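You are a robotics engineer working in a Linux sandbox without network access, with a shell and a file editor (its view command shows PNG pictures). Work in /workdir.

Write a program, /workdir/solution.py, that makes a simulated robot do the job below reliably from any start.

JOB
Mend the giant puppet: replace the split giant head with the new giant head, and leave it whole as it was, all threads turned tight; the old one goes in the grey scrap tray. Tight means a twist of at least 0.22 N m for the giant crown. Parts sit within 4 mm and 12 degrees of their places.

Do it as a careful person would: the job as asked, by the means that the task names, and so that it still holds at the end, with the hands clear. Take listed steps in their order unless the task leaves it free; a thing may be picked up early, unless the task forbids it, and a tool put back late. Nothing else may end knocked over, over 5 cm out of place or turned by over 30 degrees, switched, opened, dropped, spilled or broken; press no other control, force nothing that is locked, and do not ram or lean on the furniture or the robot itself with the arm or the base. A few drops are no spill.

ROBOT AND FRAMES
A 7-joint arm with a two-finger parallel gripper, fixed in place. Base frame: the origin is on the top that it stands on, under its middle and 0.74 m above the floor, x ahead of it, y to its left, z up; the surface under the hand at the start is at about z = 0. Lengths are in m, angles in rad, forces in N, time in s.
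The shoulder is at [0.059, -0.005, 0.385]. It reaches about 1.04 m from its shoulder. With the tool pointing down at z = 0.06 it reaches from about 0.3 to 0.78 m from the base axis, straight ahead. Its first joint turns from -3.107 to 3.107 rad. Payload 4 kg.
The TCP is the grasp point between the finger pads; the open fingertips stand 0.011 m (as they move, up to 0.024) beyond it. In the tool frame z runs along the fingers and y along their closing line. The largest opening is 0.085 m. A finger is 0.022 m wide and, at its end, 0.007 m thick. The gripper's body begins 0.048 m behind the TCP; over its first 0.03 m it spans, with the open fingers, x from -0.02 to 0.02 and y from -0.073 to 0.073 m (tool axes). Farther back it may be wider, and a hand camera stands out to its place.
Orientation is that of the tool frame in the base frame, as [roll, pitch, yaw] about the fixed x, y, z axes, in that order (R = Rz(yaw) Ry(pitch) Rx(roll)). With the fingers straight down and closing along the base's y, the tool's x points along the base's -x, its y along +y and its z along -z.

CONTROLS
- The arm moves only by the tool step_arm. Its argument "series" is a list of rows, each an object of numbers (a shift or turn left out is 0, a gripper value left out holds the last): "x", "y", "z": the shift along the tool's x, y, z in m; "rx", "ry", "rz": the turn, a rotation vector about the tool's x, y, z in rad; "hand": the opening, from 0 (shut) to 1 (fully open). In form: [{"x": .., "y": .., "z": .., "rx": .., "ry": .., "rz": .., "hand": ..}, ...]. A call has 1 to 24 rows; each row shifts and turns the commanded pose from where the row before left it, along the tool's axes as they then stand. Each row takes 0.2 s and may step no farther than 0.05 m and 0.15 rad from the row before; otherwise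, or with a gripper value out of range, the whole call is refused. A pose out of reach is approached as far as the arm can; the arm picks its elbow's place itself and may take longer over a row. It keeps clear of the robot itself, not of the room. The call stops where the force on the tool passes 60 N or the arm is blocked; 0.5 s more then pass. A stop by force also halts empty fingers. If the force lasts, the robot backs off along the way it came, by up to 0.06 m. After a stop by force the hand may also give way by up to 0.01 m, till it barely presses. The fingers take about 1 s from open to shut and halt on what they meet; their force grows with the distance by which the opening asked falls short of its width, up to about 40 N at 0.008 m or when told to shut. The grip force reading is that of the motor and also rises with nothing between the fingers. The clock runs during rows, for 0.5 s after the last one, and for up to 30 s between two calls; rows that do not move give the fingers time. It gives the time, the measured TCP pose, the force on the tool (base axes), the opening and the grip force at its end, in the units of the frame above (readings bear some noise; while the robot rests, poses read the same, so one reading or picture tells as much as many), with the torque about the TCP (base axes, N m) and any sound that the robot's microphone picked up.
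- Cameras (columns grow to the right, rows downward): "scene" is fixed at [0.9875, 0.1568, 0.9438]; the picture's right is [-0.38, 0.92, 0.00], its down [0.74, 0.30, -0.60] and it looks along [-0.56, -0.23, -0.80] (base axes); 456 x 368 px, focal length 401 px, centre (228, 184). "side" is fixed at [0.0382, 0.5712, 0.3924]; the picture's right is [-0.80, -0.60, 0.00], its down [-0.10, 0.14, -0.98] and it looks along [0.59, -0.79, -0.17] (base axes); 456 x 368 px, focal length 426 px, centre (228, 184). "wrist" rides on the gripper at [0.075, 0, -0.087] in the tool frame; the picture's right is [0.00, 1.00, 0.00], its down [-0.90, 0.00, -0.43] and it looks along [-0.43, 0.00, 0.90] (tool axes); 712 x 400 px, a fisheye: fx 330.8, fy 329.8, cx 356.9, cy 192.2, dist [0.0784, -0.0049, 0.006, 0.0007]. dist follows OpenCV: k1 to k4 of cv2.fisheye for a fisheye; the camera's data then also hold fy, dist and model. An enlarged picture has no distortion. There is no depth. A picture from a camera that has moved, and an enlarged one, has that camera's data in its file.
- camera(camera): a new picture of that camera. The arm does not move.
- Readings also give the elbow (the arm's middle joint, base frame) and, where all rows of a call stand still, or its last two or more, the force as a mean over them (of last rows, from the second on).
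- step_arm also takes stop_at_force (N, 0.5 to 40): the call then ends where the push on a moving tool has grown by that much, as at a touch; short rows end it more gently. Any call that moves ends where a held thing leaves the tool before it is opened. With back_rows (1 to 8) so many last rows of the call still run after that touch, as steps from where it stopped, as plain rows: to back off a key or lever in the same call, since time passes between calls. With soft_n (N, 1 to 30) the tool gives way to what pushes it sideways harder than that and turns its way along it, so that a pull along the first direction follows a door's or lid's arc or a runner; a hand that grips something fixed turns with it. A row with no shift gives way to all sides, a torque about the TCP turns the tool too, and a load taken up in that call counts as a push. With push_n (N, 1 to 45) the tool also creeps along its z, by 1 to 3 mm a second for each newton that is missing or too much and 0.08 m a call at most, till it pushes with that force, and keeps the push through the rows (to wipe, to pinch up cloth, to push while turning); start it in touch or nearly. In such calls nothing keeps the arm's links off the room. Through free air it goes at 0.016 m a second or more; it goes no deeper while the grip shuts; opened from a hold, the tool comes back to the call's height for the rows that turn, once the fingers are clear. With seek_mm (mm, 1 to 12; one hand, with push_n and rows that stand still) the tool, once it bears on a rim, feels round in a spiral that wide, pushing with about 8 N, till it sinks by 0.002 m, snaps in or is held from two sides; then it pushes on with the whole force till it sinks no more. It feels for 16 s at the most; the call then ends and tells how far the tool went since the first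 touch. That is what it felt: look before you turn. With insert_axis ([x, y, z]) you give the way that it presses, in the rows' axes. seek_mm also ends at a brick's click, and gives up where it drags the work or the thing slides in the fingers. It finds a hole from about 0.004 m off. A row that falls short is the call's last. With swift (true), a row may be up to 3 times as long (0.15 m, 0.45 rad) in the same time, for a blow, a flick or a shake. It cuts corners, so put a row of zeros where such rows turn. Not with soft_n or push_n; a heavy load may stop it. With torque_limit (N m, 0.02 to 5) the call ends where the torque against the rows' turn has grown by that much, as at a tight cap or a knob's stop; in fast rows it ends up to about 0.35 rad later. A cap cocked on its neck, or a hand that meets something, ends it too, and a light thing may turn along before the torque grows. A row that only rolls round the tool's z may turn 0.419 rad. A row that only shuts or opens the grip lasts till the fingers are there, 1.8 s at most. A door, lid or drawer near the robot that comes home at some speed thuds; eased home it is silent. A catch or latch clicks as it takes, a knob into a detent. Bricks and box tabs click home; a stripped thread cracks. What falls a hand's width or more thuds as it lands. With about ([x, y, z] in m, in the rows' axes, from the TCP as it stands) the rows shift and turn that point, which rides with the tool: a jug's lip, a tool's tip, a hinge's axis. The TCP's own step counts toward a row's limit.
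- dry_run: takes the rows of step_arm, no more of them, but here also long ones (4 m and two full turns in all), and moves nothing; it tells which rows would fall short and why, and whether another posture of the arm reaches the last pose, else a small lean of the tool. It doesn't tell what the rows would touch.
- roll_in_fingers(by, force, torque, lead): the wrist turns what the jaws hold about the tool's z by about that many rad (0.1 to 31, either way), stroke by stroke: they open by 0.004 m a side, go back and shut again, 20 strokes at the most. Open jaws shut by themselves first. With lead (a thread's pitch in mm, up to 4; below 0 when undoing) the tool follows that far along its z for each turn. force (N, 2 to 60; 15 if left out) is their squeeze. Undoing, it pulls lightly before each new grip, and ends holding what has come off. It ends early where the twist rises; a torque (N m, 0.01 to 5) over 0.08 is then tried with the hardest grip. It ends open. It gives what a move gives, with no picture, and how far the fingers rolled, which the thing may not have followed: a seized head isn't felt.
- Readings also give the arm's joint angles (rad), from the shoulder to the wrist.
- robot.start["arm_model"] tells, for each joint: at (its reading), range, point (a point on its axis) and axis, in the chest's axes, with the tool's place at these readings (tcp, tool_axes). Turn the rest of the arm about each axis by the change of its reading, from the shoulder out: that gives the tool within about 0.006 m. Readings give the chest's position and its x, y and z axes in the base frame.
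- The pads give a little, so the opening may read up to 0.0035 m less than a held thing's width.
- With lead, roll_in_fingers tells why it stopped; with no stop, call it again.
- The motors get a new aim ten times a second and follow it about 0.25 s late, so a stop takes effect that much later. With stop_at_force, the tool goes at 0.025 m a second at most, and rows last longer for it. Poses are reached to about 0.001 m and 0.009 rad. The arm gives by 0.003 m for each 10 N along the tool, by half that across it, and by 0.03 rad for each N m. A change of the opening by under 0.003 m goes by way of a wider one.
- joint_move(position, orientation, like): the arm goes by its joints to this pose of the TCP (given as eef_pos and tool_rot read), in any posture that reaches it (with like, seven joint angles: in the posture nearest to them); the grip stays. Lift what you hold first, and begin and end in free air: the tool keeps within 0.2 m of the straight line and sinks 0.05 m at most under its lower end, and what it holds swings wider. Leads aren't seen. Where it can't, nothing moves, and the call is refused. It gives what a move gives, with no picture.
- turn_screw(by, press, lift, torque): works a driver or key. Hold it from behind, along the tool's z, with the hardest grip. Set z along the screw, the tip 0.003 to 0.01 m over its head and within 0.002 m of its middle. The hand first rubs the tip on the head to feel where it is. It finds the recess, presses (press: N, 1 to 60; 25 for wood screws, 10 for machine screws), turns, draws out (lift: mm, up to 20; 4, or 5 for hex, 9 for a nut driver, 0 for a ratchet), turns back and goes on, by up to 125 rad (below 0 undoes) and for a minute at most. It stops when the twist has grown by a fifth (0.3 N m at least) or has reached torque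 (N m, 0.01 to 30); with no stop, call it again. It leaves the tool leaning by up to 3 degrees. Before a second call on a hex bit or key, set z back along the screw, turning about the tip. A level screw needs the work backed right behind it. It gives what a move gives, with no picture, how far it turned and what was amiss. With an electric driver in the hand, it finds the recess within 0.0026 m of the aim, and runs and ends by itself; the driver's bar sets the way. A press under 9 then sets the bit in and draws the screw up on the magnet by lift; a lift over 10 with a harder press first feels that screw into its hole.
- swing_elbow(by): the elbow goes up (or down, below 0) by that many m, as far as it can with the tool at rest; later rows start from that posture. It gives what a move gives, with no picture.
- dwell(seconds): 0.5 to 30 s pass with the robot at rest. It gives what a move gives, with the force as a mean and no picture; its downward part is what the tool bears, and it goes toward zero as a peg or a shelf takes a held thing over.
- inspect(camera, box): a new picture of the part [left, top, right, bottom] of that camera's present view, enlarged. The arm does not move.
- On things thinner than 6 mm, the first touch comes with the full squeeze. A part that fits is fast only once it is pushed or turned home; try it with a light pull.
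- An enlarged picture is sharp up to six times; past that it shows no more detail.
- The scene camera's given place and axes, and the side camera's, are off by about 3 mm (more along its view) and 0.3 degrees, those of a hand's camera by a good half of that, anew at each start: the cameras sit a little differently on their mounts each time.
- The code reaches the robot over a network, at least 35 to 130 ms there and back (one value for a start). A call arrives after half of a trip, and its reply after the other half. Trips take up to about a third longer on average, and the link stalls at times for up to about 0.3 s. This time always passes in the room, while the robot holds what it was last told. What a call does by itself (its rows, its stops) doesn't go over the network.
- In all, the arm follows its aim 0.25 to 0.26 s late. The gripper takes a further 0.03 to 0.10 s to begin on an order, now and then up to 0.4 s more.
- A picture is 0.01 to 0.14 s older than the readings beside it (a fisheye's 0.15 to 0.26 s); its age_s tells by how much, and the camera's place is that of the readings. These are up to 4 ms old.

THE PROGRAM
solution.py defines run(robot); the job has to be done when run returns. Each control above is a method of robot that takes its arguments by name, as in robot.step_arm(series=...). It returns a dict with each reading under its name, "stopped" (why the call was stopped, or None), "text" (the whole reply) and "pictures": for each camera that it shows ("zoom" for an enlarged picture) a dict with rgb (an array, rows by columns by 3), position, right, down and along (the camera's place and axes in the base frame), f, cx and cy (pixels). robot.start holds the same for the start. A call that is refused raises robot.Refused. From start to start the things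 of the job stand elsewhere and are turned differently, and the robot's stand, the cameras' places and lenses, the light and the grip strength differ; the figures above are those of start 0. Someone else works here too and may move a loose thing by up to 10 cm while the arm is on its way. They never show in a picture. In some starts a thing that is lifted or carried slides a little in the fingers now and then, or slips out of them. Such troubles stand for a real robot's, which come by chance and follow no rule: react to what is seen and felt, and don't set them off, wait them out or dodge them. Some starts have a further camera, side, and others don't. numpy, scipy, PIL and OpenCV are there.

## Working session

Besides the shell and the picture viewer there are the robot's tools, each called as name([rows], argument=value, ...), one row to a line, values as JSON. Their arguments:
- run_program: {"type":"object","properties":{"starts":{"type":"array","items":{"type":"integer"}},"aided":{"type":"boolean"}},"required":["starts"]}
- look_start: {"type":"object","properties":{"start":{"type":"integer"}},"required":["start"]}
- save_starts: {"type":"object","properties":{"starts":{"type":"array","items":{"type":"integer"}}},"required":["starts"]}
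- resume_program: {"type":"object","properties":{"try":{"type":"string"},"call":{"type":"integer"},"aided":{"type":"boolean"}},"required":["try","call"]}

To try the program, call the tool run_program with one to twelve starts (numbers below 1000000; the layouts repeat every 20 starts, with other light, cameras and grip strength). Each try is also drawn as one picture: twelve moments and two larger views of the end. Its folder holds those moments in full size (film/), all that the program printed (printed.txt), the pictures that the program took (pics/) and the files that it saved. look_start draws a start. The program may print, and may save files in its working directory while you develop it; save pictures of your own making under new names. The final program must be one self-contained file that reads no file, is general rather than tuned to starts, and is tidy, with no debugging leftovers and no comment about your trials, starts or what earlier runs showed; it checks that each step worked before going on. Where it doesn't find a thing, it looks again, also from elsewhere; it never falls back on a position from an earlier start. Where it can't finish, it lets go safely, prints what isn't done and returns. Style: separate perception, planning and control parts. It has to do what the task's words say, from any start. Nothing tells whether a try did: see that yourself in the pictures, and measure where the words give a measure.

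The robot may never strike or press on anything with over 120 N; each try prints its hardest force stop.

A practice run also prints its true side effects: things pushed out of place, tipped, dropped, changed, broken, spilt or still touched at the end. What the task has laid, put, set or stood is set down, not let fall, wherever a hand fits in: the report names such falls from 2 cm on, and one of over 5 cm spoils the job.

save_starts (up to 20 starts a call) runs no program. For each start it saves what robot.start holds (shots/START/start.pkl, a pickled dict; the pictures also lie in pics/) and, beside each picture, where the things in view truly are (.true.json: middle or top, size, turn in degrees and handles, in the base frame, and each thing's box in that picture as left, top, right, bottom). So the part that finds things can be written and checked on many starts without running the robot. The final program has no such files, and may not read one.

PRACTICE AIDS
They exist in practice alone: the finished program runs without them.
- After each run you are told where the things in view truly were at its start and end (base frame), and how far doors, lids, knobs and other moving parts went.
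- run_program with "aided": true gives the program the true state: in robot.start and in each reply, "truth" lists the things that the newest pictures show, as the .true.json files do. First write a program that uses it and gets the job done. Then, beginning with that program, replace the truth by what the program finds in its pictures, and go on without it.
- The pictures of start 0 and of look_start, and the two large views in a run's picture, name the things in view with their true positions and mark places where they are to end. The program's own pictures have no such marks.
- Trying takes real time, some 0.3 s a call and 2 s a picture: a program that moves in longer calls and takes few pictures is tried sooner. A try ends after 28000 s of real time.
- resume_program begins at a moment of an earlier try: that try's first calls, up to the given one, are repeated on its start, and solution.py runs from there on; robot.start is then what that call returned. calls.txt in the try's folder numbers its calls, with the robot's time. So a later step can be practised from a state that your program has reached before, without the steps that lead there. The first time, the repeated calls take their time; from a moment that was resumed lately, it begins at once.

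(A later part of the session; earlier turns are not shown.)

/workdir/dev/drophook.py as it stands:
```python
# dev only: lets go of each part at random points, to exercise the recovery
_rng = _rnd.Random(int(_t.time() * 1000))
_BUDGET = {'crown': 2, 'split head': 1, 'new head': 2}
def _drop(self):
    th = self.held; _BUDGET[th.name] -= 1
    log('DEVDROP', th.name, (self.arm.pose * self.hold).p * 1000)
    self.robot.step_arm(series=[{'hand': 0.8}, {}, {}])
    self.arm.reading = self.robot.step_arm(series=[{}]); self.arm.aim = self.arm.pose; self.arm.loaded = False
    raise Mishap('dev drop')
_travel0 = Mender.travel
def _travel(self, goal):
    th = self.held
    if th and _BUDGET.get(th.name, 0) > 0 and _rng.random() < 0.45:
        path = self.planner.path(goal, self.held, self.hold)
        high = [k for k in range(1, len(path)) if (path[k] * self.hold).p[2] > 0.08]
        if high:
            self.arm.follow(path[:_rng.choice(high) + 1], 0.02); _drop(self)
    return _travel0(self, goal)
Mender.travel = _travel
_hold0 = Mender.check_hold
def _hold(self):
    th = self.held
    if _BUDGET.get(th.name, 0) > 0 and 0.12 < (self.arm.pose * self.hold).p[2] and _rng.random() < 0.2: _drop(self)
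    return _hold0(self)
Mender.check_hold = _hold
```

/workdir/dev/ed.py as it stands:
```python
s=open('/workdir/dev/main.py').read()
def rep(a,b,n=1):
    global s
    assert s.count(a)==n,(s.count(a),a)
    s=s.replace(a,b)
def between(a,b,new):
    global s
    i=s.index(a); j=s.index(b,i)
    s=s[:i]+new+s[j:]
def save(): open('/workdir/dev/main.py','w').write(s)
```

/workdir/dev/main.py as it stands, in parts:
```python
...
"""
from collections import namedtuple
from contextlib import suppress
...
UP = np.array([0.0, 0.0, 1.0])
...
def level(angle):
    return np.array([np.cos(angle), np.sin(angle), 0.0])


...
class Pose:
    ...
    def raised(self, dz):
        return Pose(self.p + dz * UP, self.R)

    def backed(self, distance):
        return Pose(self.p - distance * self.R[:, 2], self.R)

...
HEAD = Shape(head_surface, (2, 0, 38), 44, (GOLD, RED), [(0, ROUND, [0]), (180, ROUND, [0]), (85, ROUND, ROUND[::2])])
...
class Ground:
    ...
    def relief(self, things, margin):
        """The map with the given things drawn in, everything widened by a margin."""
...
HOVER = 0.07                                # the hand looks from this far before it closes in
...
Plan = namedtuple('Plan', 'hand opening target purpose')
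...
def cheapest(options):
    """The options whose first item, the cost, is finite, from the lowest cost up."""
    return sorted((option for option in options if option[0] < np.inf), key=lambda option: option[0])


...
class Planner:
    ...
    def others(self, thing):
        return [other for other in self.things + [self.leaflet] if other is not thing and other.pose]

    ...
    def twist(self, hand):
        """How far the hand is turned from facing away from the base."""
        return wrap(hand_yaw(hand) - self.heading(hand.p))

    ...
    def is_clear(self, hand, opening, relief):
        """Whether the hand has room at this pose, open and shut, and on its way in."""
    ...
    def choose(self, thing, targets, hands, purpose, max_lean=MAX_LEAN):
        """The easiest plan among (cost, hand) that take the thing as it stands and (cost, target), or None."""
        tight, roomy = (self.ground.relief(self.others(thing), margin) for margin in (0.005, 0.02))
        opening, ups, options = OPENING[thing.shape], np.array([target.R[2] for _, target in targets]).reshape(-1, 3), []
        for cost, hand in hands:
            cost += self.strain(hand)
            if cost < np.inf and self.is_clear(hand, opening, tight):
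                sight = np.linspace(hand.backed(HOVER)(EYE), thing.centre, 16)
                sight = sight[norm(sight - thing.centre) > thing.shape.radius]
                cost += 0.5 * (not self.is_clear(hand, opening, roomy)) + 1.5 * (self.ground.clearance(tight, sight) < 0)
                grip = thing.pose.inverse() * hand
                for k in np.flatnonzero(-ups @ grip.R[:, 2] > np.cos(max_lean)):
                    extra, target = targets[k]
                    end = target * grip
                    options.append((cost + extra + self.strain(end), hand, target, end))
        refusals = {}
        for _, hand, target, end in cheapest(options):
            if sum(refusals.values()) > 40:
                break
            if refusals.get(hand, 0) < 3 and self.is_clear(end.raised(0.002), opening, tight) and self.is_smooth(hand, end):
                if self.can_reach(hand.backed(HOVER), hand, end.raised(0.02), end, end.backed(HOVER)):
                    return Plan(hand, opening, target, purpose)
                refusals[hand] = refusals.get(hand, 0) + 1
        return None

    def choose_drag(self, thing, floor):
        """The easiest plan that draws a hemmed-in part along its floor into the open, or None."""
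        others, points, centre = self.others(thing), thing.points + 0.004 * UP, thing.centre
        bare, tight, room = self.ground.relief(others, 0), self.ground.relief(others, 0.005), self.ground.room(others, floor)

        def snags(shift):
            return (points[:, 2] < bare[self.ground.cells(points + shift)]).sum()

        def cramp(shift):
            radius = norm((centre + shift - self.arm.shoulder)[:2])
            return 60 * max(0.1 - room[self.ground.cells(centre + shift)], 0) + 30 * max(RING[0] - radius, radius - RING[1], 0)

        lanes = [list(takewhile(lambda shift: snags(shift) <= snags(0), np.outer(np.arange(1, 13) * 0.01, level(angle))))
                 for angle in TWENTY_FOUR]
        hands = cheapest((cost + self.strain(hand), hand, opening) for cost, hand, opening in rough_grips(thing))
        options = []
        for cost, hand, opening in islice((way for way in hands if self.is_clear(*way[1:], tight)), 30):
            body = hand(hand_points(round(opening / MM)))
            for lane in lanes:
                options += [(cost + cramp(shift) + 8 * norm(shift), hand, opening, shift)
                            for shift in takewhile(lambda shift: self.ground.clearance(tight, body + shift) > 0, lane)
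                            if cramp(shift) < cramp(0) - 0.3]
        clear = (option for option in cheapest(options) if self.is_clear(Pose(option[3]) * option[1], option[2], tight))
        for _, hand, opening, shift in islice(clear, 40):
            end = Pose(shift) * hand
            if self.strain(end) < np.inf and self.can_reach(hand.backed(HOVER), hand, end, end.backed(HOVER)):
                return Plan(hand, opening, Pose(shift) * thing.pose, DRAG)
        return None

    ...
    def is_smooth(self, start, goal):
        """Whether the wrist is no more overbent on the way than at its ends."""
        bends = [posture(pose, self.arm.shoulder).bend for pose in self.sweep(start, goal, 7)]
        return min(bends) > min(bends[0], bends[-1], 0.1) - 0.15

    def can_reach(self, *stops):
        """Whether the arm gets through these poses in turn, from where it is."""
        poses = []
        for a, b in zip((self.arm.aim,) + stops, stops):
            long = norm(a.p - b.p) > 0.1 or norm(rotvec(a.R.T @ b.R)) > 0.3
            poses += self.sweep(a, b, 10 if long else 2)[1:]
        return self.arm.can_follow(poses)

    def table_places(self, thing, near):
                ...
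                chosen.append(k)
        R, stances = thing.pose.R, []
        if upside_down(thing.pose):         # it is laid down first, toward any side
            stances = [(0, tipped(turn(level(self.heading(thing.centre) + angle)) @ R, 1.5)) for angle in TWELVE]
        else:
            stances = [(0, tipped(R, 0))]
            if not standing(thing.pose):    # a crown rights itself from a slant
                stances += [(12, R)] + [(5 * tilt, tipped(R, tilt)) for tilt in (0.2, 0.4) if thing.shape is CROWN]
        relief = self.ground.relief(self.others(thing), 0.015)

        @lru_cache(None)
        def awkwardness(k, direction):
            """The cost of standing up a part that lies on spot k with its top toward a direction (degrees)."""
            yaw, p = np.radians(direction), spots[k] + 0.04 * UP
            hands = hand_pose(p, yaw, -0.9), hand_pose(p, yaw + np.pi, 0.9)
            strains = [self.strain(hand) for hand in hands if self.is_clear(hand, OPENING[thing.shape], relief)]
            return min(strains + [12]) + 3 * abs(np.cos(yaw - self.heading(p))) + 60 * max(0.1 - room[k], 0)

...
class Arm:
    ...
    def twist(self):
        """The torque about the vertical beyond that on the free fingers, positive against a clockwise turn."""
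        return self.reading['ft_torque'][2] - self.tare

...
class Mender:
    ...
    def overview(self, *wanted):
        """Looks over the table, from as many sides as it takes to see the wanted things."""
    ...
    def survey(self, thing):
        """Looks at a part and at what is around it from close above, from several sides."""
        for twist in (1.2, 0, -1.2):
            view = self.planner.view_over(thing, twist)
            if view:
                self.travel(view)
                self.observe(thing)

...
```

run_program(starts=[300,301,302,304,306,308,312,317], aided=true)

```text
start 300: the program ran to its end; ended at 918 s after 651 calls; force stops 0; side effects: none; picture: runs/031_start300/film.png
truly, at the start (base frame, m): new giant head middle [0.43, 0.019, 0.036], turned -143.0 degrees; giant crown middle [0.493, -0.147, 0.208], turned 171.0 degrees; split giant head middle [0.494, -0.143, 0.148], turned 171.0 degrees; grey scrap tray top [0.744, -0.198, 0.004], turned 171.0 degrees
truly, at the end (base frame, m): new giant head middle [0.493, -0.143, 0.148], turned 170.0 degrees; giant crown middle [0.493, -0.147, 0.208], turned -123.0 degrees; split giant head middle [0.741, -0.195, 0.04], turned -99.0 degrees; grey scrap tray top [0.744, -0.198, 0.004], turned 171.0 degrees
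Trying again: it slipped out of the fingers.
Trying again: dev drop.
Trying again: dev drop.
Trying again: dev drop.
Trying again: dev drop.
Trying again: it slipped out of the fingers.
The crown is tight at 0.37 N m.
The puppet is mended.

start 301: the program ran to its end; ended at 707 s after 483 calls; force stops 0; side effects: none; picture: runs/031_start301/film.png
truly, at the start (base frame, m): new giant head middle [0.279, -0.204, 0.036], turned 142.0 degrees; giant crown middle [0.493, -0.217, 0.208], turned 171.0 degrees; split giant head middle [0.494, -0.214, 0.148], turned 171.0 degrees; grey scrap tray top [0.737, -0.223, 0.004], turned 148.0 degrees
truly, at the end (base frame, m): new giant head middle [0.494, -0.213, 0.148], turned 171.0 degrees; giant crown middle [0.493, -0.217, 0.208], turned -104.0 degrees; split giant head middle [0.738, -0.219, 0.04], turned -114.0 degrees; grey scrap tray top [0.737, -0.223, 0.004], turned 148.0 degrees
Trying again: dev drop.
Trying again: dev drop.
The crown is tight at 0.36 N m.
The puppet is mended.

start 302: the program ran to its end; ended at 1044 s after 715 calls; force stops 0; side effects: none; picture: runs/031_start302/film.png
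truly, at the start (base frame, m): new giant head middle [0.268, -0.159, 0.036], turned -30.0 degrees; giant crown middle [0.422, -0.217, 0.208], turned 171.0 degrees; split giant head middle [0.423, -0.214, 0.148], turned 171.0 degrees; grey scrap tray top [0.684, -0.196, 0.004], turned 166.0 degrees
truly, at the end (base frame, m): new giant head middle [0.423, -0.213, 0.148], turned 171.0 degrees; giant crown middle [0.422, -0.217, 0.208], turned 141.0 degrees; split giant head middle [0.683, -0.196, 0.04], turned -99.0 degrees; grey scrap tray top [0.684, -0.196, 0.004], turned 166.0 degrees
Trying again: dev drop.
Trying again: dev drop.
Trying again: dev drop.
Trying again: dev drop.
Trying again: it slipped out of the fingers.
The crown is tight at 0.36 N m.
The puppet is mended.

start 304: the program ran to its end; ended at 824 s after 566 calls; force stops 0; side effects: none; picture: runs/031_start304/film.png
truly, at the start (base frame, m): new giant head middle [0.528, -0.082, 0.036], turned 121.0 degrees; giant crown middle [0.493, -0.217, 0.208], turned 171.0 degrees; split giant head middle [0.494, -0.214, 0.148], turned 171.0 degrees; grey scrap tray top [0.71, -0.19, 0.004], turned -150.0 degrees; giant leaflet middle [0.442, -0.475, 0.133], turned 169.0 degrees
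truly, at the end (base frame, m): new giant head middle [0.494, -0.213, 0.148], turned 170.0 degrees; giant crown middle [0.493, -0.217, 0.208], turned -116.0 degrees; split giant head middle [0.712, -0.186, 0.04], turned -100.0 degrees; grey scrap tray top [0.717, -0.186, 0.004], turned -151.0 degrees
Trying again: dev drop.
Trying again: dev drop.
Trying again: dev drop.
The crown is tight at 0.38 N m.
The puppet is mended.

start 306: the program ran to its end; ended at 391 s after 241 calls; force stops 0; side effects: giant crown on the floor; picture: runs/031_start306/film.png
truly, at the start (base frame, m): new giant head middle [0.252, -0.141, 0.036], turned 122.0 degrees; giant crown middle [0.422, -0.359, 0.208], turned 171.0 degrees; split giant head middle [0.423, -0.355, 0.148], turned 171.0 degrees; grey scrap tray top [0.696, -0.3, 0.004], turned 138.0 degrees
truly, at the end (base frame, m): new giant head middle [0.252, -0.141, 0.036], turned 122.0 degrees; giant crown middle [0.503, 0.076, -0.716], turned 160.0 degrees; split giant head middle [0.423, -0.355, 0.148], turned 171.0 degrees; grey scrap tray top [0.696, -0.3, 0.004], turned 138.0 degrees
Trying again: dev drop.
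Not done: taking the crown off (the crown is nowhere to be seen); putting the split head in the tray (an earlier step failed); mounting the new head (an earlier step failed); screwing the crown on (an earlier step failed).

start 308: the program ran to its end; ended at 943 s after 674 calls; force stops 0; side effects: none; picture: runs/031_start308/film.png
truly, at the start (base frame, m): new giant head middle [0.082, -0.245, 0.036], turned 66.0 degrees; giant crown middle [0.145, -0.452, 0.208], turned 126.0 degrees; split giant head middle [0.148, -0.45, 0.148], turned 126.0 degrees; grey scrap tray top [0.374, -0.607, 0.004], turned 95.0 degrees; giant leaflet middle [-0.074, -0.609, 0.133], turned 126.0 degrees
truly, at the end (base frame, m): new giant head middle [0.148, -0.45, 0.148], turned 125.0 degrees; giant crown middle [0.145, -0.452, 0.208], turned 78.0 degrees; split giant head middle [0.378, -0.607, 0.04], turned -146.0 degrees; grey scrap tray top [0.376, -0.607, 0.004], turned 95.0 degrees
Trying again: dev drop.
Trying again: dev drop.
Trying again: dev drop.
Trying again: the arm did not get there.
Trying again: dev drop.
The crown is tight at 0.36 N m.
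The puppet is mended.

start 312: the program ran to its end; ended at 656 s after 433 calls; force stops 0; side effects: giant crown on the floor; picture: runs/031_start312/film.png
truly, at the start (base frame, m): new giant head middle [0.206, -0.187, 0.036], turned -159.0 degrees; giant crown middle [0.422, -0.217, 0.208], turned 171.0 degrees; split giant head middle [0.423, -0.214, 0.148], turned 171.0 degrees; grey scrap tray top [0.682, -0.24, 0.004], turned 154.0 degrees; giant leaflet middle [0.379, -0.482, 0.133], turned 171.0 degrees
truly, at the end (base frame, m): new giant head middle [0.423, -0.214, 0.148], turned 171.0 degrees; giant crown middle [0.448, 0.638, -0.721], turned -135.0 degrees; split giant head middle [0.678, -0.241, 0.04], turned -114.0 degrees; grey scrap tray top [0.682, -0.24, 0.004], turned 154.0 degrees
Trying again: dev drop.
Trying again: dev drop.
Trying again: dev drop.
Not done: screwing the crown on (the crown is nowhere to be seen).

start 317: the program ran to its end; ended at 804 s after 623 calls; force stops 0; side effects: none; picture: runs/031_start317/film.png
truly, at the start (base frame, m): new giant head middle [0.303, -0.025, 0.036], turned -74.0 degrees; giant crown middle [0.458, -0.111, 0.208], turned 171.0 degrees; split giant head middle [0.458, -0.107, 0.148], turned 171.0 degrees; grey scrap tray top [0.689, -0.059, 0.004], turned 172.0 degrees; giant leaflet middle [0.414, -0.376, 0.133], turned 171.0 degrees
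truly, at the end (base frame, m): new giant head middle [0.452, 0.213, 0.019], turned -134.0 degrees; giant crown middle [0.461, 0.06, 0.024], turned -10.0 degrees; split giant head middle [0.686, -0.061, 0.04], turned -100.0 degrees; grey scrap tray top [0.689, -0.059, 0.004], turned 172.0 degrees
Trying again: dev drop.
Trying again: dev drop.
Trying again: dev drop.
Trying again: dev drop.
Not done: mounting the new head (the new head lies where the hand cannot get at it); screwing the crown on (the new head is not on).
```

```bash
cd /workdir/runs; grep -H DEVDROP 031_*/log.txt | cut -c1-100; echo; grep -H "held thing left" 0[0-3]*/log.txt | cut -c1-110; echo; tail -32 031_start317/log.txt | cut -c1-200; echo; grep -B12 -A3 "did not get there" 031_start308/log.txt | cut -c1-220
```

```text
031_start300/log.txt:DEVDROP new head [479.3 -86.1 183.6]
031_start300/log.txt:DEVDROP new head [ 492.8 -147.1  209. ]
031_start300/log.txt:DEVDROP crown [ 534.3 -100.1  201.9]
031_start300/log.txt:DEVDROP crown [571.6 -87.4 101.2]
031_start301/log.txt:DEVDROP crown [ 514.9 -164.5  214.2]
031_start301/log.txt:DEVDROP new head [ 494.  -217.6  210.1]
031_start302/log.txt:DEVDROP crown [ 422.  -217.3  204.3]
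031_start302/log.txt:DEVDROP crown [ 422.3 -217.2  194.2]
031_start302/log.txt:DEVDROP new head [ 361.8 -195.8  166.9]
031_start302/log.txt:DEVDROP new head [ 187.6 -347.3  171.7]
031_start304/log.txt:DEVDROP split head [ 491.4 -218.3  204.3]
031_start304/log.txt:DEVDROP new head [ 491.6 -218.   208.6]
031_start304/log.txt:DEVDROP new head [ 491.2 -218.8  210. ]
031_start306/log.txt:DEVDROP crown [ 430.7 -286.   207.9]
031_start308/log.txt:DEVDROP crown [ 145.6 -452.3  193.7]
031_start308/log.txt:DEVDROP crown [ 144.1 -452.4  194.5]
031_start308/log.txt:DEVDROP split head [ 213.  -516.5  122.4]
031_start308/log.txt:DEVDROP new head [ 144.7 -451.6  182.5]
031_start312/log.txt:DEVDROP split head [ 423.  -218.7  203.8]
031_start312/log.txt:DEVDROP new head [ 422.5 -217.6  182.4]
031_start312/log.txt:DEVDROP crown [ 428.4 -160.5  211.1]
031_start317/log.txt:DEVDROP crown [ 457.8 -111.8  193.1]
031_start317/log.txt:DEVDROP crown [ 457.8 -111.1  193.5]
031_start317/log.txt:DEVDROP new head [ 457.  -111.6  201.6]
031_start317/log.txt:DEVDROP new head [ 458.1 -112.6  217.2]

011_start1/log.txt:  80 step_arm [0.517, -0.0589, 0.2528] [-0.642, 0.674, -0.824, 1.672, 0.557, 1.047, -0.475]
011_start7/log.txt:  158 step_arm [0.3865, -0.239, 0.1875] [-1.114, 0.651, -0.698, 1.948, 0.607, 0.754, -0.56]
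011_start8/log.txt:  134 step_arm [0.0775, -0.2433, 0.2038] [-2.094, 0.421, -0.883, 2.361, 0.651, 0.684, 0.276
012_start13/log.txt:  102 step_arm [0.2472, -0.1822, 0.0538] [-1.068, 0.873, -0.417, 2.454, 1.95, 0.356, -1.51
012_start24/log.txt:  117 step_arm [0.5249, -0.084, 0.1968] [-0.827, 1.011, -1.215, 1.693, 1.021, 1.203, -0.11
016_start11/log.txt:      #150 [0.4199, -0.1288, 0.1153] F [-0.4, 0.5, -0.2] T -0.01 w 0.0 heard: thud | stopp
016_start5/log.txt:      #235 [0.545, -0.1855, 0.1311] F [0.4, -1.5, 0.7] T -0.01 w 0.0001 stopped in row 10: 
018_start19/log.txt:      #232 [0.2891, -0.1948, 0.1337] F [0.9, -0.3, 0.6] T 0.02 w 0.0 stopped in row 7: the
018_start5/log.txt:      #157 [0.3985, -0.1568, 0.0443] F [0.1, 0.7, 1.3] T 0.0 w 0.0002 stopped in row 24: th
019_start22/log.txt:      #437 [0.4445, -0.1309, 0.2117] F [-0.2, 0.4, 0.2] T -0.02 w 0.0 stopped in row 3: th
020_start30/log.txt:      #143 [0.5028, -0.0902, 0.0947] F [-0.3, -0.3, -0.5] T -0.03 w 0.0 heard: thud | stop
020_start30/log.txt:    #355 [0.6211, 0.0097, 0.0524] F [-0.1, -1.1, -0.1] T -0.03 w 0.0003 stopped in row 8: 
020_start36/log.txt:      #330 [0.2078, -0.2022, 0.2057] F [0.2, 0.4, -0.2] T -0.01 w 0.0 stopped in row 10: t
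020_start36/log.txt:    #736 [0.4581, 0.1405, 0.2594] F [0.2, -0.3, -0.2] T 0.0 w 0.0002 heard: thud | stopped
020_start37/log.txt:    #591 [0.395, 0.0822, 0.0742] F [0.5, 0.0, 0.0] T -0.02 w 0.0001 stopped in row 6: the 
020_start39/log.txt:      #321 [0.1593, -0.3497, 0.2343] F [-0.4, -0.2, 1.0] T -0.02 w 0.0 heard: thud | stopp
020_start39/log.txt:    #414 [0.228, -0.3131, 0.1003] F [0.2, -0.7, 0.0] T 0.02 w 0.0 stopped in row 4: the he
020_start39/log.txt:    #752 [0.4317, -0.0096, 0.1432] F [-0.5, 0.5, 0.1] T -0.02 w 0.0 stopped in row 12: the
025_start47/log.txt:      #283 [0.5332, -0.2776, 0.1459] F [0.4, 0.1, 0.7] T -0.03 w 0.0002 stopped in row 17:
028_start112/log.txt:      #299 [0.457, -0.0894, 0.1112] F [-0.3, 1.3, 0.1] T -0.01 w 0.0 stopped in row 8: th
029_start210/log.txt:      #144 [0.5344, -0.092, 0.0774] F [0.2, -0.4, 0.2] T -0.05 w 0.0 heard: thud | stoppe
030_start217/log.txt:      #247 [0.3606, -0.0488, 0.1483] F [0.5, 0.1, 0.5] T 0.02 w 0.0001 stopped in row 14:
031_start300/log.txt:      #153 [0.5964, -0.0535, 0.0463] F [0.3, -0.5, 0.5] T 0.0 w 0.0 stopped in row 24: th
031_start300/log.txt:      #479 [0.5578, -0.0835, 0.1592] F [1.0, 0.2, 2.9] T -0.01 w 0.0 stopped in row 18: t
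031_start302/log.txt:      #550 [0.4291, -0.1134, 0.1882] F [0.2, 0.1, 0.0] T 0.0 w 0.0 stopped in row 14: the

         dry would fall short: row 18, 19, 20, 21 (row 18: joint 7 at its end (1 is at the shoulder); short by 0.005 m and 
         dry would fall short: row 18, 19, 20, 21 (row 18: joint 7 at its end (1 is at the shoulder); short by 0.007 m and 
         dry would fall short: row 9, 10, 11, 12, 13 (row 9: joint 7 at its end (1 is at the shoulder); short by 0.004 m an
         dry would fall short: row 17, 18, 19, 20, 21 (row 17: joint 7 at its end (1 is at the shoulder); short by 0.003 m 
         dry would fall short: row 18, 19, 20, 21 (row 18: joint 7 at its end (1 is at the shoulder); short by 0.004 m and 
         dry would fall short: row 9, 10, 11, 12, 13 (row 9: joint 7 at its end (1 is at the shoulder); short by 0.004 m an
         dry would fall short: row 17, 18, 19, 20, 21 (row 17: joint 7 at its end (1 is at the shoulder); short by 0.003 m 
         dry would fall short: row 18, 19, 20, 21 (row 18: joint 7 at its end (1 is at the shoulder); short by 0.004 m and 
         dry would fall short: row 9, 10, 11, 12, 13 (row 9: joint 7 at its end (1 is at the shoulder); short by 0.004 m an
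         dry would fall short: row 18, 19, 20, 21 (row 18: joint 7 at its end (1 is at the shoulder); short by 0.008 m and 
         dry would fall short: row 17, 18, 19, 20, 21 (row 17: joint 7 at its end (1 is at the shoulder); short by 0.003 m 
         dry would fall short: row 17, 18, 19, 20, 21 (row 17: joint 7 at its end (1 is at the shoulder); short by 0.003 m 
         dry would fall short: row 18, 19, 20, 21 (row 18: joint 7 at its end (1 is at the shoulder); short by 0.001 m and 
         dry would fall short: row 18, 19, 20, 21 (row 18: joint 7 at its end (1 is at the shoulder); short by 0.008 m and 
         dry would fall short: row 8, 9, 10, 11, 12 (row 8: joint 7 at its end (1 is at the shoulder); short by 0.003 m and
         dry would fall short: row 17, 18, 19, 20, 21 (row 17: joint 7 at its end (1 is at the shoulder); short by 0.003 m 
         dry would fall short: row 18, 19, 20, 21 (row 18: joint 7 at its end (1 is at the shoulder); short by 0.001 m and 
         dry would fall short: row 17, 18, 19, 20, 21 (row 17: joint 7 at its end (1 is at the shoulder); short by 0.018 m 
         dry would fall short: row 18, 19, 20, 21 (row 18: joint 7 at its end (1 is at the shoulder); short by 0.008 m and 
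         dry would fall short: row 8, 9, 10, 11, 12 (row 8: joint 7 at its end (1 is at the shoulder); short by 0.003 m and
         dry would fall short: row 17, 18, 19, 20, 21 (row 17: joint 7 at its end (1 is at the shoulder); short by 0.003 m 
         dry would fall short: row 17, 18, 19, 20, 21 (row 17: joint 7 at its end (1 is at the shoulder); short by 0.004 m 
         dry would fall short: row 18, 19, 20, 21 (row 18: joint 7 at its end (1 is at the shoulder); short by 0.002 m and 
         dry would fall short: row 17, 18, 19, 20, 21 (row 17: joint 7 at its end (1 is at the shoulder); short by 0.018 m 
         dry would fall short: row 8, 9, 10, 11, 12 (row 8: joint 7 at its end (1 is at the shoulder); short by 0.003 m and
         dry would fall short: row 17, 18, 19, 20, 21 (row 17: joint 7 at its end (1 is at the shoulder); short by 0.004 m 
         dry would fall short: row 17, 18, 19, 20, 21 (row 17: joint 7 at its end (1 is at the shoulder); short by 0.017 m 
     - choose(new head) None [474.6 184.4  18. ] tilt 84 err [-1.  -1.1  0.8] truetilt 84  cpu 1.5
     - choose_drag(new head) None [474.6 184.4  18. ] tilt 84 err [-1.  -1.1  0.8] truetilt 84  cpu 1.9
 > screw_on_crown() #621 t=802
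PRINT Not done: mounting the new head (the new head lies where the hand cannot get at it); screwing the crown on (the new head is not on).
END clock 804.2 calls 623 cpu 184.160146842 min elbow 0.4902 j3 1.518 offset [ 0.5  0.1 -1. ]

     - observe(new head) True [  51.9 -184.7   31.6] tilt 95 err [ 1.7 -1.8  1.1] truetilt 94 q 0.90 0.90 cpu 2.8
   < grasp(new head)  [  51.9 -184.7   31.6] tilt 95 err [ 3.7 -0.8  1.1] truetilt 94  cpu 11.1
   > drag(new head) #369 t=500
      #372 [-0.0118, -0.2822, 0.0348] F [0.5, -0.4, 1.5] T -0.01 w 0.0494 stopped in row 3: TOUCH
   < drag(new head)  [  22.4 -299.7   31.6] tilt 95 err [ 3.2 -0.8  1. ] truetilt 94  cpu 0.0
   - observe(new head) True [  18.1 -302.5   31.8] tilt 95 err [ 1.1 -1.2  1. ] truetilt 94 q 0.86 0.86 cpu 2.8
   > grasp(new head) #377 t=511
     - choose(new head) None [  18.1 -302.5   31.8] tilt 95 err [ 1.1 -1.2  1. ] truetilt 94  cpu 0.3
         dry would fall short: row 9, 10 (row 9: the arm would meet the robot's body; short by 0.012 m and 0.14 rad; anothe
         dry would fall short: row 9, 10, 11 (row 9: the arm would meet the robot's body; short by 0.012 m and 0.14 rad; an
     - choose(new head) twist 1.16 lean 0.75 open 0.078 -> [-182.  -259.8    0. ] tilt 0.00 [  18.1 -302.5   31.8] tilt 95 err [ 1.1 -1.2  1. ] truetilt 94  cpu 2.8
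      #385 [-0.0685, -0.2247, 0.1089] F [0.5, 0.3, -0.5] T 0.01 w 0.0781 out of reach, approached as far as the arm can: row 3 (row 3: joint 1, 7 at its end (1 is at the shoulder); short by 0.029 m and 0.0 rad)
PRINT Trying again: the arm did not get there.
 > recover() #385 t=527
 > mount_new_head() #388 t=534
   > overview(new head) #388 t=534
```

View /workdir/runs/031_start317/film.png

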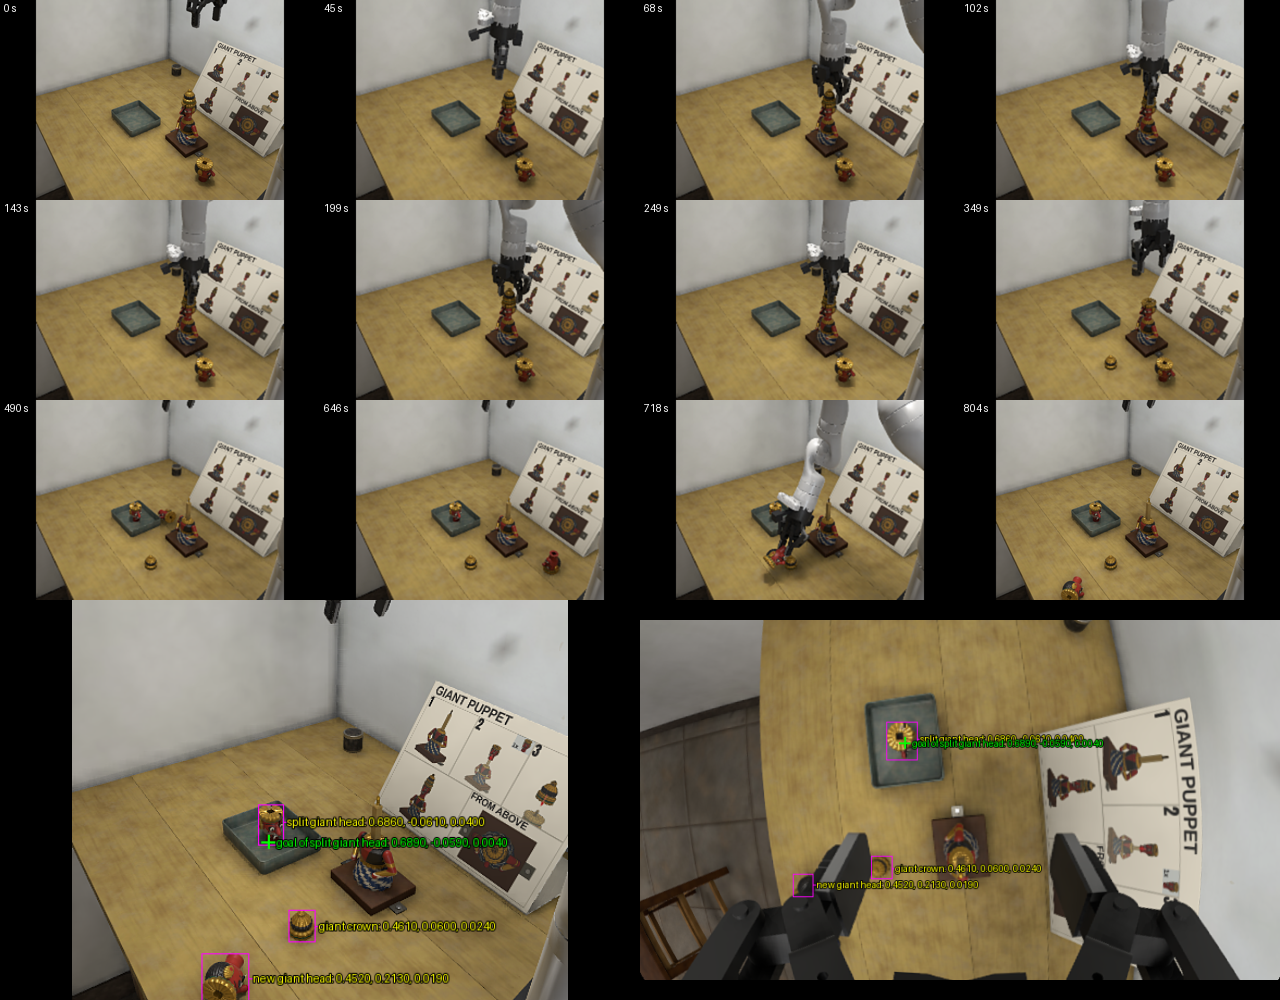

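```bash
cd /workdir/runs; grep -v "dry would" 031_start317/log.txt | tail -42 | cut -c1-200; grep "dry would" 031_start317/log.txt | sed 's/.*(row [0-9]*: //' | cut -c1-30 | sort | uniq -c; grep -n "dry would" 031_start317/log.txt | cut -c1-70 | sed -n '1,200p' | awk -F'row' '{print $2}' | sort | uniq -c
```

```text
   - look_on_post(new head) False pose None q 0.88 0.88 cpu 2.5
   > overview(split head,new head) #449 t=640
     - observe(split head) True [688.  -63.5   3.7] tilt 0 err [-2.1 -1.8 -0.3] truetilt 0 dyaw 1 q 0.81 1.00 cpu 3.2
     - observe(new head) True [ 265.6 -123.8   72. ] tilt 180 err [-2.8 -0.9  0. ] truetilt 180 q 0.88 0.98 cpu 3.3
   < overview(split head,new head)  [688.  -63.5   3.7] tilt 0 err [-2.1 -1.8 -0.3] truetilt 0 dyaw 1 [ 265.6 -123.8   72. ] tilt 180 err [-2.8 -0.9  0. ] truetilt 180  cpu 12.5
 < recover(new head)  [ 265.6 -123.8   72. ] tilt 180 err [-2.8 -0.9  0. ] truetilt 180  cpu 15.0
 > mount_new_head() #458 t=657
   > overview(new head) #458 t=657
     - observe(new head) True [ 265.6 -123.8   72. ] tilt 180 err [-2.8 -0.9  0. ] truetilt 180 q 0.88 0.98 cpu 3.3
   < overview(new head)  [ 265.6 -123.8   72. ] tilt 180 err [-2.8 -0.9  0. ] truetilt 180  cpu 8.8
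   > grasp(new head) #464 t=669
     - choose(new head) None [ 265.6 -123.8   72. ] tilt 180 err [-2.8 -0.9  0. ] truetilt 180  cpu 0.2
     - choose(new head) twist 0.01 lean 0.75 open 0.078 -> [480.8 188.2  21.5] tilt 1.50 [ 265.6 -123.8   72. ] tilt 180 err [-2.8 -0.9  0. ] truetilt 180  cpu 3.6
     - observe(new head) True [ 268.5 -123.3   72.1] tilt 180 err [ 0.1 -0.5  0.1] truetilt 180 q 0.90 0.98 cpu 2.9
     - choose(new head) None [ 268.5 -123.3   72.1] tilt 180 err [ 0.1 -0.5  0.1] truetilt 180  cpu 0.2
     - choose(new head) twist 0.01 lean 0.75 open 0.078 -> [481.  188.4  21.5] tilt 1.50 [ 268.5 -123.3   72.1] tilt 180 err [ 0.1 -0.5  0.1] truetilt 180  cpu 3.4
   < grasp(new head)  [ 268.5 -123.3   72.1] tilt 180 err [ 1.1 -1.5  0.1] truetilt 179  cpu 12.3
   > lift(new head) #482 t=700
     - check_hold(new head)  [ 267.8 -124.4   79.6] tilt 179 err [ 0.7 -1.   0.7] truetilt 179 q 0.89 0.91 cpu 1.4
   < lift(new head)  [ 267.8 -124.4   79.6] tilt 179 err [ 0.7 -1.   0.7] truetilt 179  cpu 1.4
    #493 [0.4639, 0.0776, 0.0953] F [-0.4, -0.1, -0.4] T 0.01 w 0.028 out of reach, approached as far as the arm can: row 1
   > lower(new head) #495 t=721
     - check_hold(new head)  [480.2 187.7  40. ] tilt 86 err [ 0.3 -0.5 -0.2] truetilt 86 q 0.89 0.98 cpu 1.3
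      #500 [0.4825, 0.187, 0.0291] F [-0.4, -0.6, 1.1] T 0.0 w 0.028 stopped in row 11: TOUCH
     - check_hold(new head)  [481.6 189.   21.3] tilt 86 err [-0.2 -0.2 -0.5] truetilt 85 q 0.89 0.98 cpu 1.6
   < lower(new head)  [481.6 189.   21.3] tilt 86 err [7.8 4.8 4.5] truetilt 84  cpu 2.9
   - observe(new head) True [475.7 184.   18.9] tilt 85 err [ 0.3 -1.4  1. ] truetilt 84 q 0.83 0.93 cpu 3.2
   > grasp(new head) #508 t=734
     - choose(new head) None [475.7 184.   18.9] tilt 85 err [ 0.3 -1.4  1. ] truetilt 84  cpu 0.2
     - choose(new head) twist -1.54 lean 0.00 open 0.078 -> [437.1 250.3  18.9] tilt 1.48 [475.7 184.   18.9] tilt 85 err [ 0.3 -1.4  1. ] truetilt 84  cpu 1.0
     - observe(new head) True [474.7 184.3  18.1] tilt 84 err [-0.9 -1.2  0.8] truetilt 84 q 0.96 0.94 cpu 3.6
     - choose(new head) None [474.7 184.3  18.1] tilt 84 err [-0.9 -1.2  0.8] truetilt 84  cpu 0.3
     - choose(new head) None [474.7 184.3  18.1] tilt 84 err [-0.9 -1.2  0.8] truetilt 84  cpu 1.9
     - choose_drag(new head) None [474.7 184.3  18.1] tilt 84 err [-0.9 -1.2  0.8] truetilt 84  cpu 1.8
     - observe(new head) True [475.4 184.4  18.3] tilt 84 err [-0.1 -1.   1.3] truetilt 84 q 0.97 0.85 cpu 2.8
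     - observe(new head) True [474.6 184.4  18. ] tilt 84 err [-1.  -1.1  0.8] truetilt 84 q 0.94 0.88 cpu 2.8
     - choose(new head) None [474.6 184.4  18. ] tilt 84 err [-1.  -1.1  0.8] truetilt 84  cpu 0.2
     - choose(new head) None [474.6 184.4  18. ] tilt 84 err [-1.  -1.1  0.8] truetilt 84  cpu 1.5
     - choose_drag(new head) None [474.6 184.4  18. ] tilt 84 err [-1.  -1.1  0.8] truetilt 84  cpu 1.9
 > screw_on_crown() #621 t=802
PRINT Not done: mounting the new head (the new head lies where the hand cannot get at it); screwing the crown on (the new head is not on).
END clock 804.2 calls 623 cpu 184.160146842 min elbow 0.4902 j3 1.518 offset [ 0.5  0.1 -1. ]
      3 joint 6, 7 at its end (1 is at
     82 joint 7 at its end (1 is at th
     24  10, 11, 12, 13 (
     17  17, 18, 19, 20, 21 (
     24  18, 19, 20, 21 (
      6  8, 9, 10, 11, 12 (
      3  9 (
     11  9, 10, 11, 12, 13 (
```

```bash
cd /workdir/dev; python - <<'E'
from ed import *
between('''        refusals = {}
''','''    def choose_drag''','''        refusals = Counter()
        for _, hand, target, end in cheapest(options):
            if refusals.total() > 60:
                break
            twists = round(2 * self.twist(hand)), round(2 * self.twist(end))    # like twists meet like joint ends
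            if refusals[twists] < 3 and self.is_clear(end.raised(0.002), opening, tight) and self.is_smooth(hand, end):
                if self.can_reach(hand.backed(HOVER), hand, end.raised(0.02), end, end.backed(HOVER)):
                    return Plan(hand, opening, target, purpose)
                refusals[twists] += 1
        return None

''')
rep('from collections import namedtuple','from collections import Counter, namedtuple')
rep('''        relief = self.ground.relief(self.others(thing), 0.015)
''','''        relief = self.ground.relief(self.others(thing), 0.02)
''')
rep('''            yaw, p = np.radians(direction), spots[k] + 0.04 * UP
''','''            yaw = np.radians(direction)
            p = spots[k] + 0.04 * UP + 0.03 * level(yaw) * (thing.shape is HEAD)
''')
rep('''        """Looks at a part and at what is around it from close above, from several sides."""
''','''        """Looks at a part and at what is around it from high up, then from close above, from several sides."""
        self.overview()
''')
save()
E
python t16.py 3 14; sed -n 1,30p t12.py
```

```text
start17 head 85 [ 0.028 -0.065] ax -1.4 DRAG110(-1.3 0.30>-1.5 0.30 t1.5) (1.6 0.30>-1.7 -1.18 t0.0) (1.4 0.00>-1.5 -0.00 t0.0) 5s
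start17 head 85 [ 0.013 -0.009] ax 0.8 IMPOSSIBLE 3s
start13 crown 104 [ 0.015 -0.061] ax -1.0 (-1.0 0.15>1.9 0.15 t1.8) (-1.2 0.75>1.4 -0.67 t0.4) (0.0 0.00>0.2 0.00 t0.0) 5s
start16 head 85 [ 0.025 -0.067] ax -3.1 DRAG40(-0.4 0.39>-0.5 0.39 t1.5) (0.0 0.30>-0.9 -1.18 t0.0) (0.6 0.00>1.9 -0.00 t0.0) 4s
start7 crown 123 [ 0.027 -0.088] ax 1.9 (1.8 -0.75>1.0 1.20 t0.2) (0.0 0.00>-0.2 0.00 t0.0) 2s
start18 askew 45 [0.015 0.032] ax -0.5 (-0.7 -0.45>0.4 0.34 t0.0) 0s
start17 askew 25 [ 0.024 -0.112] ax -2.7 (0.2 0.15>0.2 -0.29 t0.0) (-1.4 0.00>1.7 0.00 t0.0) 2s
start17 crown 123 [ 0.018 -0.086] ax -1.3 (-1.3 0.15>-1.6 0.15 t2.1) (1.6 0.90>-1.5 -0.85 t0.4) (0.0 0.00>0.3 0.00 t0.0) 5s
start17 head 85 [0.027 0.019] ax 0.3 DRAG100(-1.2 0.30>-1.2 0.30 t1.5) (0.3 -0.60>-1.0 0.88 t0.0) (0.0 0.00>1.7 0.00 t0.0) 3s
start17 updown 180 [0.023 0.096] ax -2.6 (1.0 -0.75>1.7 0.89 t1.5) (-1.5 0.30>-1.7 -1.20 t0.0) (0.9 0.30>-1.5 0.30 t0.0) 5s
start17 head 85 [ 0.027 -0.112] ax -1.6 DRAG80(1.5 0.00>1.4 0.00 t1.5) (1.5 0.45>-1.4 -1.03 t0.0) (0.1 0.00>-1.5 -0.00 t0.0) 5s
start0 askew 35 [ 0.03  -0.107] ax -0.2 (-0.4 -0.45>-0.3 0.16 t0.0) (-1.3 0.00>1.7 0.00 t0.0) 2s
start0 askew 25 [ 0.017 -0.028] ax -1.3 (1.7 0.15>-0.4 -0.29 t0.0) 0s
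start15 head 85 [ 0.029 -0.15 ] ax -0.1 DRAG50(-0.7 0.30>-0.8 0.30 t1.5) (-0.1 -0.30>-1.2 1.18 t0.0) (-0.3 0.00>-1.3 0.00 t0.0) 6s
from t10 import *
import sys
np.set_printoptions(precision=3,suppress=True)
rng=np.random.default_rng(int(sys.argv[1])); runs=['016_start%d'%k for k in (0,1,4,5,6,8,9,10,11,12,13)]
W={r:world(r) for r in runs}; ims=[]; res=[]
for it in range(int(sys.argv[2])):
    r=runs[rng.integers(len(runs))]; m=W[r]; P=m.planner
    kind=rng.choice(['head','head','head','crown','crown','updown']); th=m.crown if kind=='crown' else m.new; keep=th.pose
    th.pose=None; room=m.ground.room(P.others(th)); rel0=m.ground.relief(P.others(th),0)
    while 1:
        p=m.body.pose.p+rng.normal(0,0.12,3)*[1,1,0]
        tilt={'head':85,'crown':rng.choice([104,123]),'updown':180}[kind]
        R=Rotation.from_euler('ZYZ',[rng.uniform(0,360),tilt,rng.choice([60,-60,90,-90,180,130,-130])],degrees=True).as_matrix()
        if m.ground.clearance(rel0,th.shape.resting(R,p,m.floor(p))(th.shape.points))>-0.001: break
    th.pose=th.shape.resting(R,p,m.floor(p)); first=th.pose; t0=time.process_time(); seq=[]
    T=[(0,m.seat(HEAD_SEAT))] if th is m.new else [(0,m.seat(THREAD_START).turned(a*UP,m.body.pose.p)) for a in range(6)]
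    for k in range(7):
        try: h,_,t,pur=m.plan_grip(th,T,0.5 if th is m.new else 0.1,0); final=pur==0
        except Impossible: seq.append('IMPOSSIBLE'); break
        e=t*(th.pose.inverse()*h); sl=lambda h:(np.pi-h.tilt)*np.sign(h.R[:,2]@level(hand_yaw(h))+1e-9)
        seq.append(('DRAG%.0f'%(1000*norm(t.p-th.pose.p)) if pur==2 else '')+'(%.1f %.2f>%.1f %.2f t%.1f)'%(P.twist(h),sl(h),P.twist(e),sl(e),t.tilt))
        if final: break
        th.pose=t if t.tilt>0.5 else th.shape.resting(tipped(t.R,0),t.p,0)
    else: seq.append('LOOP')
    rel=m.body.pose.inverse()
    print(r[4:],kind,tilt,'rho %.2f room %.2f'%(norm((p-m.arm.shoulder)[:2]),room[m.ground.cells(p)]),rel(p)[:2].round(2),'ax %.1f'%wrap(bearing(first.R[:,2])-P.heading(p)),*seq,'%.0fs'%(time.process_time()-t0),flush=True)
    th.pose=keep
```

```bash
cd /workdir; cat dev/mk.sh; wc -l dev/main.py; awk 'length>132' dev/main.py | head; ls runs | tail -5
```

```text
cd /workdir/dev
case "$1" in
 clean) cp main.py ../solution.py;;
 drop) python - <<P
h=open('hooks.py').read().replace('#DROPS',open('drophook.py').read())
open('../solution.py','w').write(open('main.py').read()+h)
P
 ;;
 *) cat main.py hooks.py > ../solution.py;;
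esac
python -m py_compile ../solution.py && rm -rf ../__pycache__
1752 dev/main.py
031_start304
031_start306
031_start308
031_start312
031_start317
```

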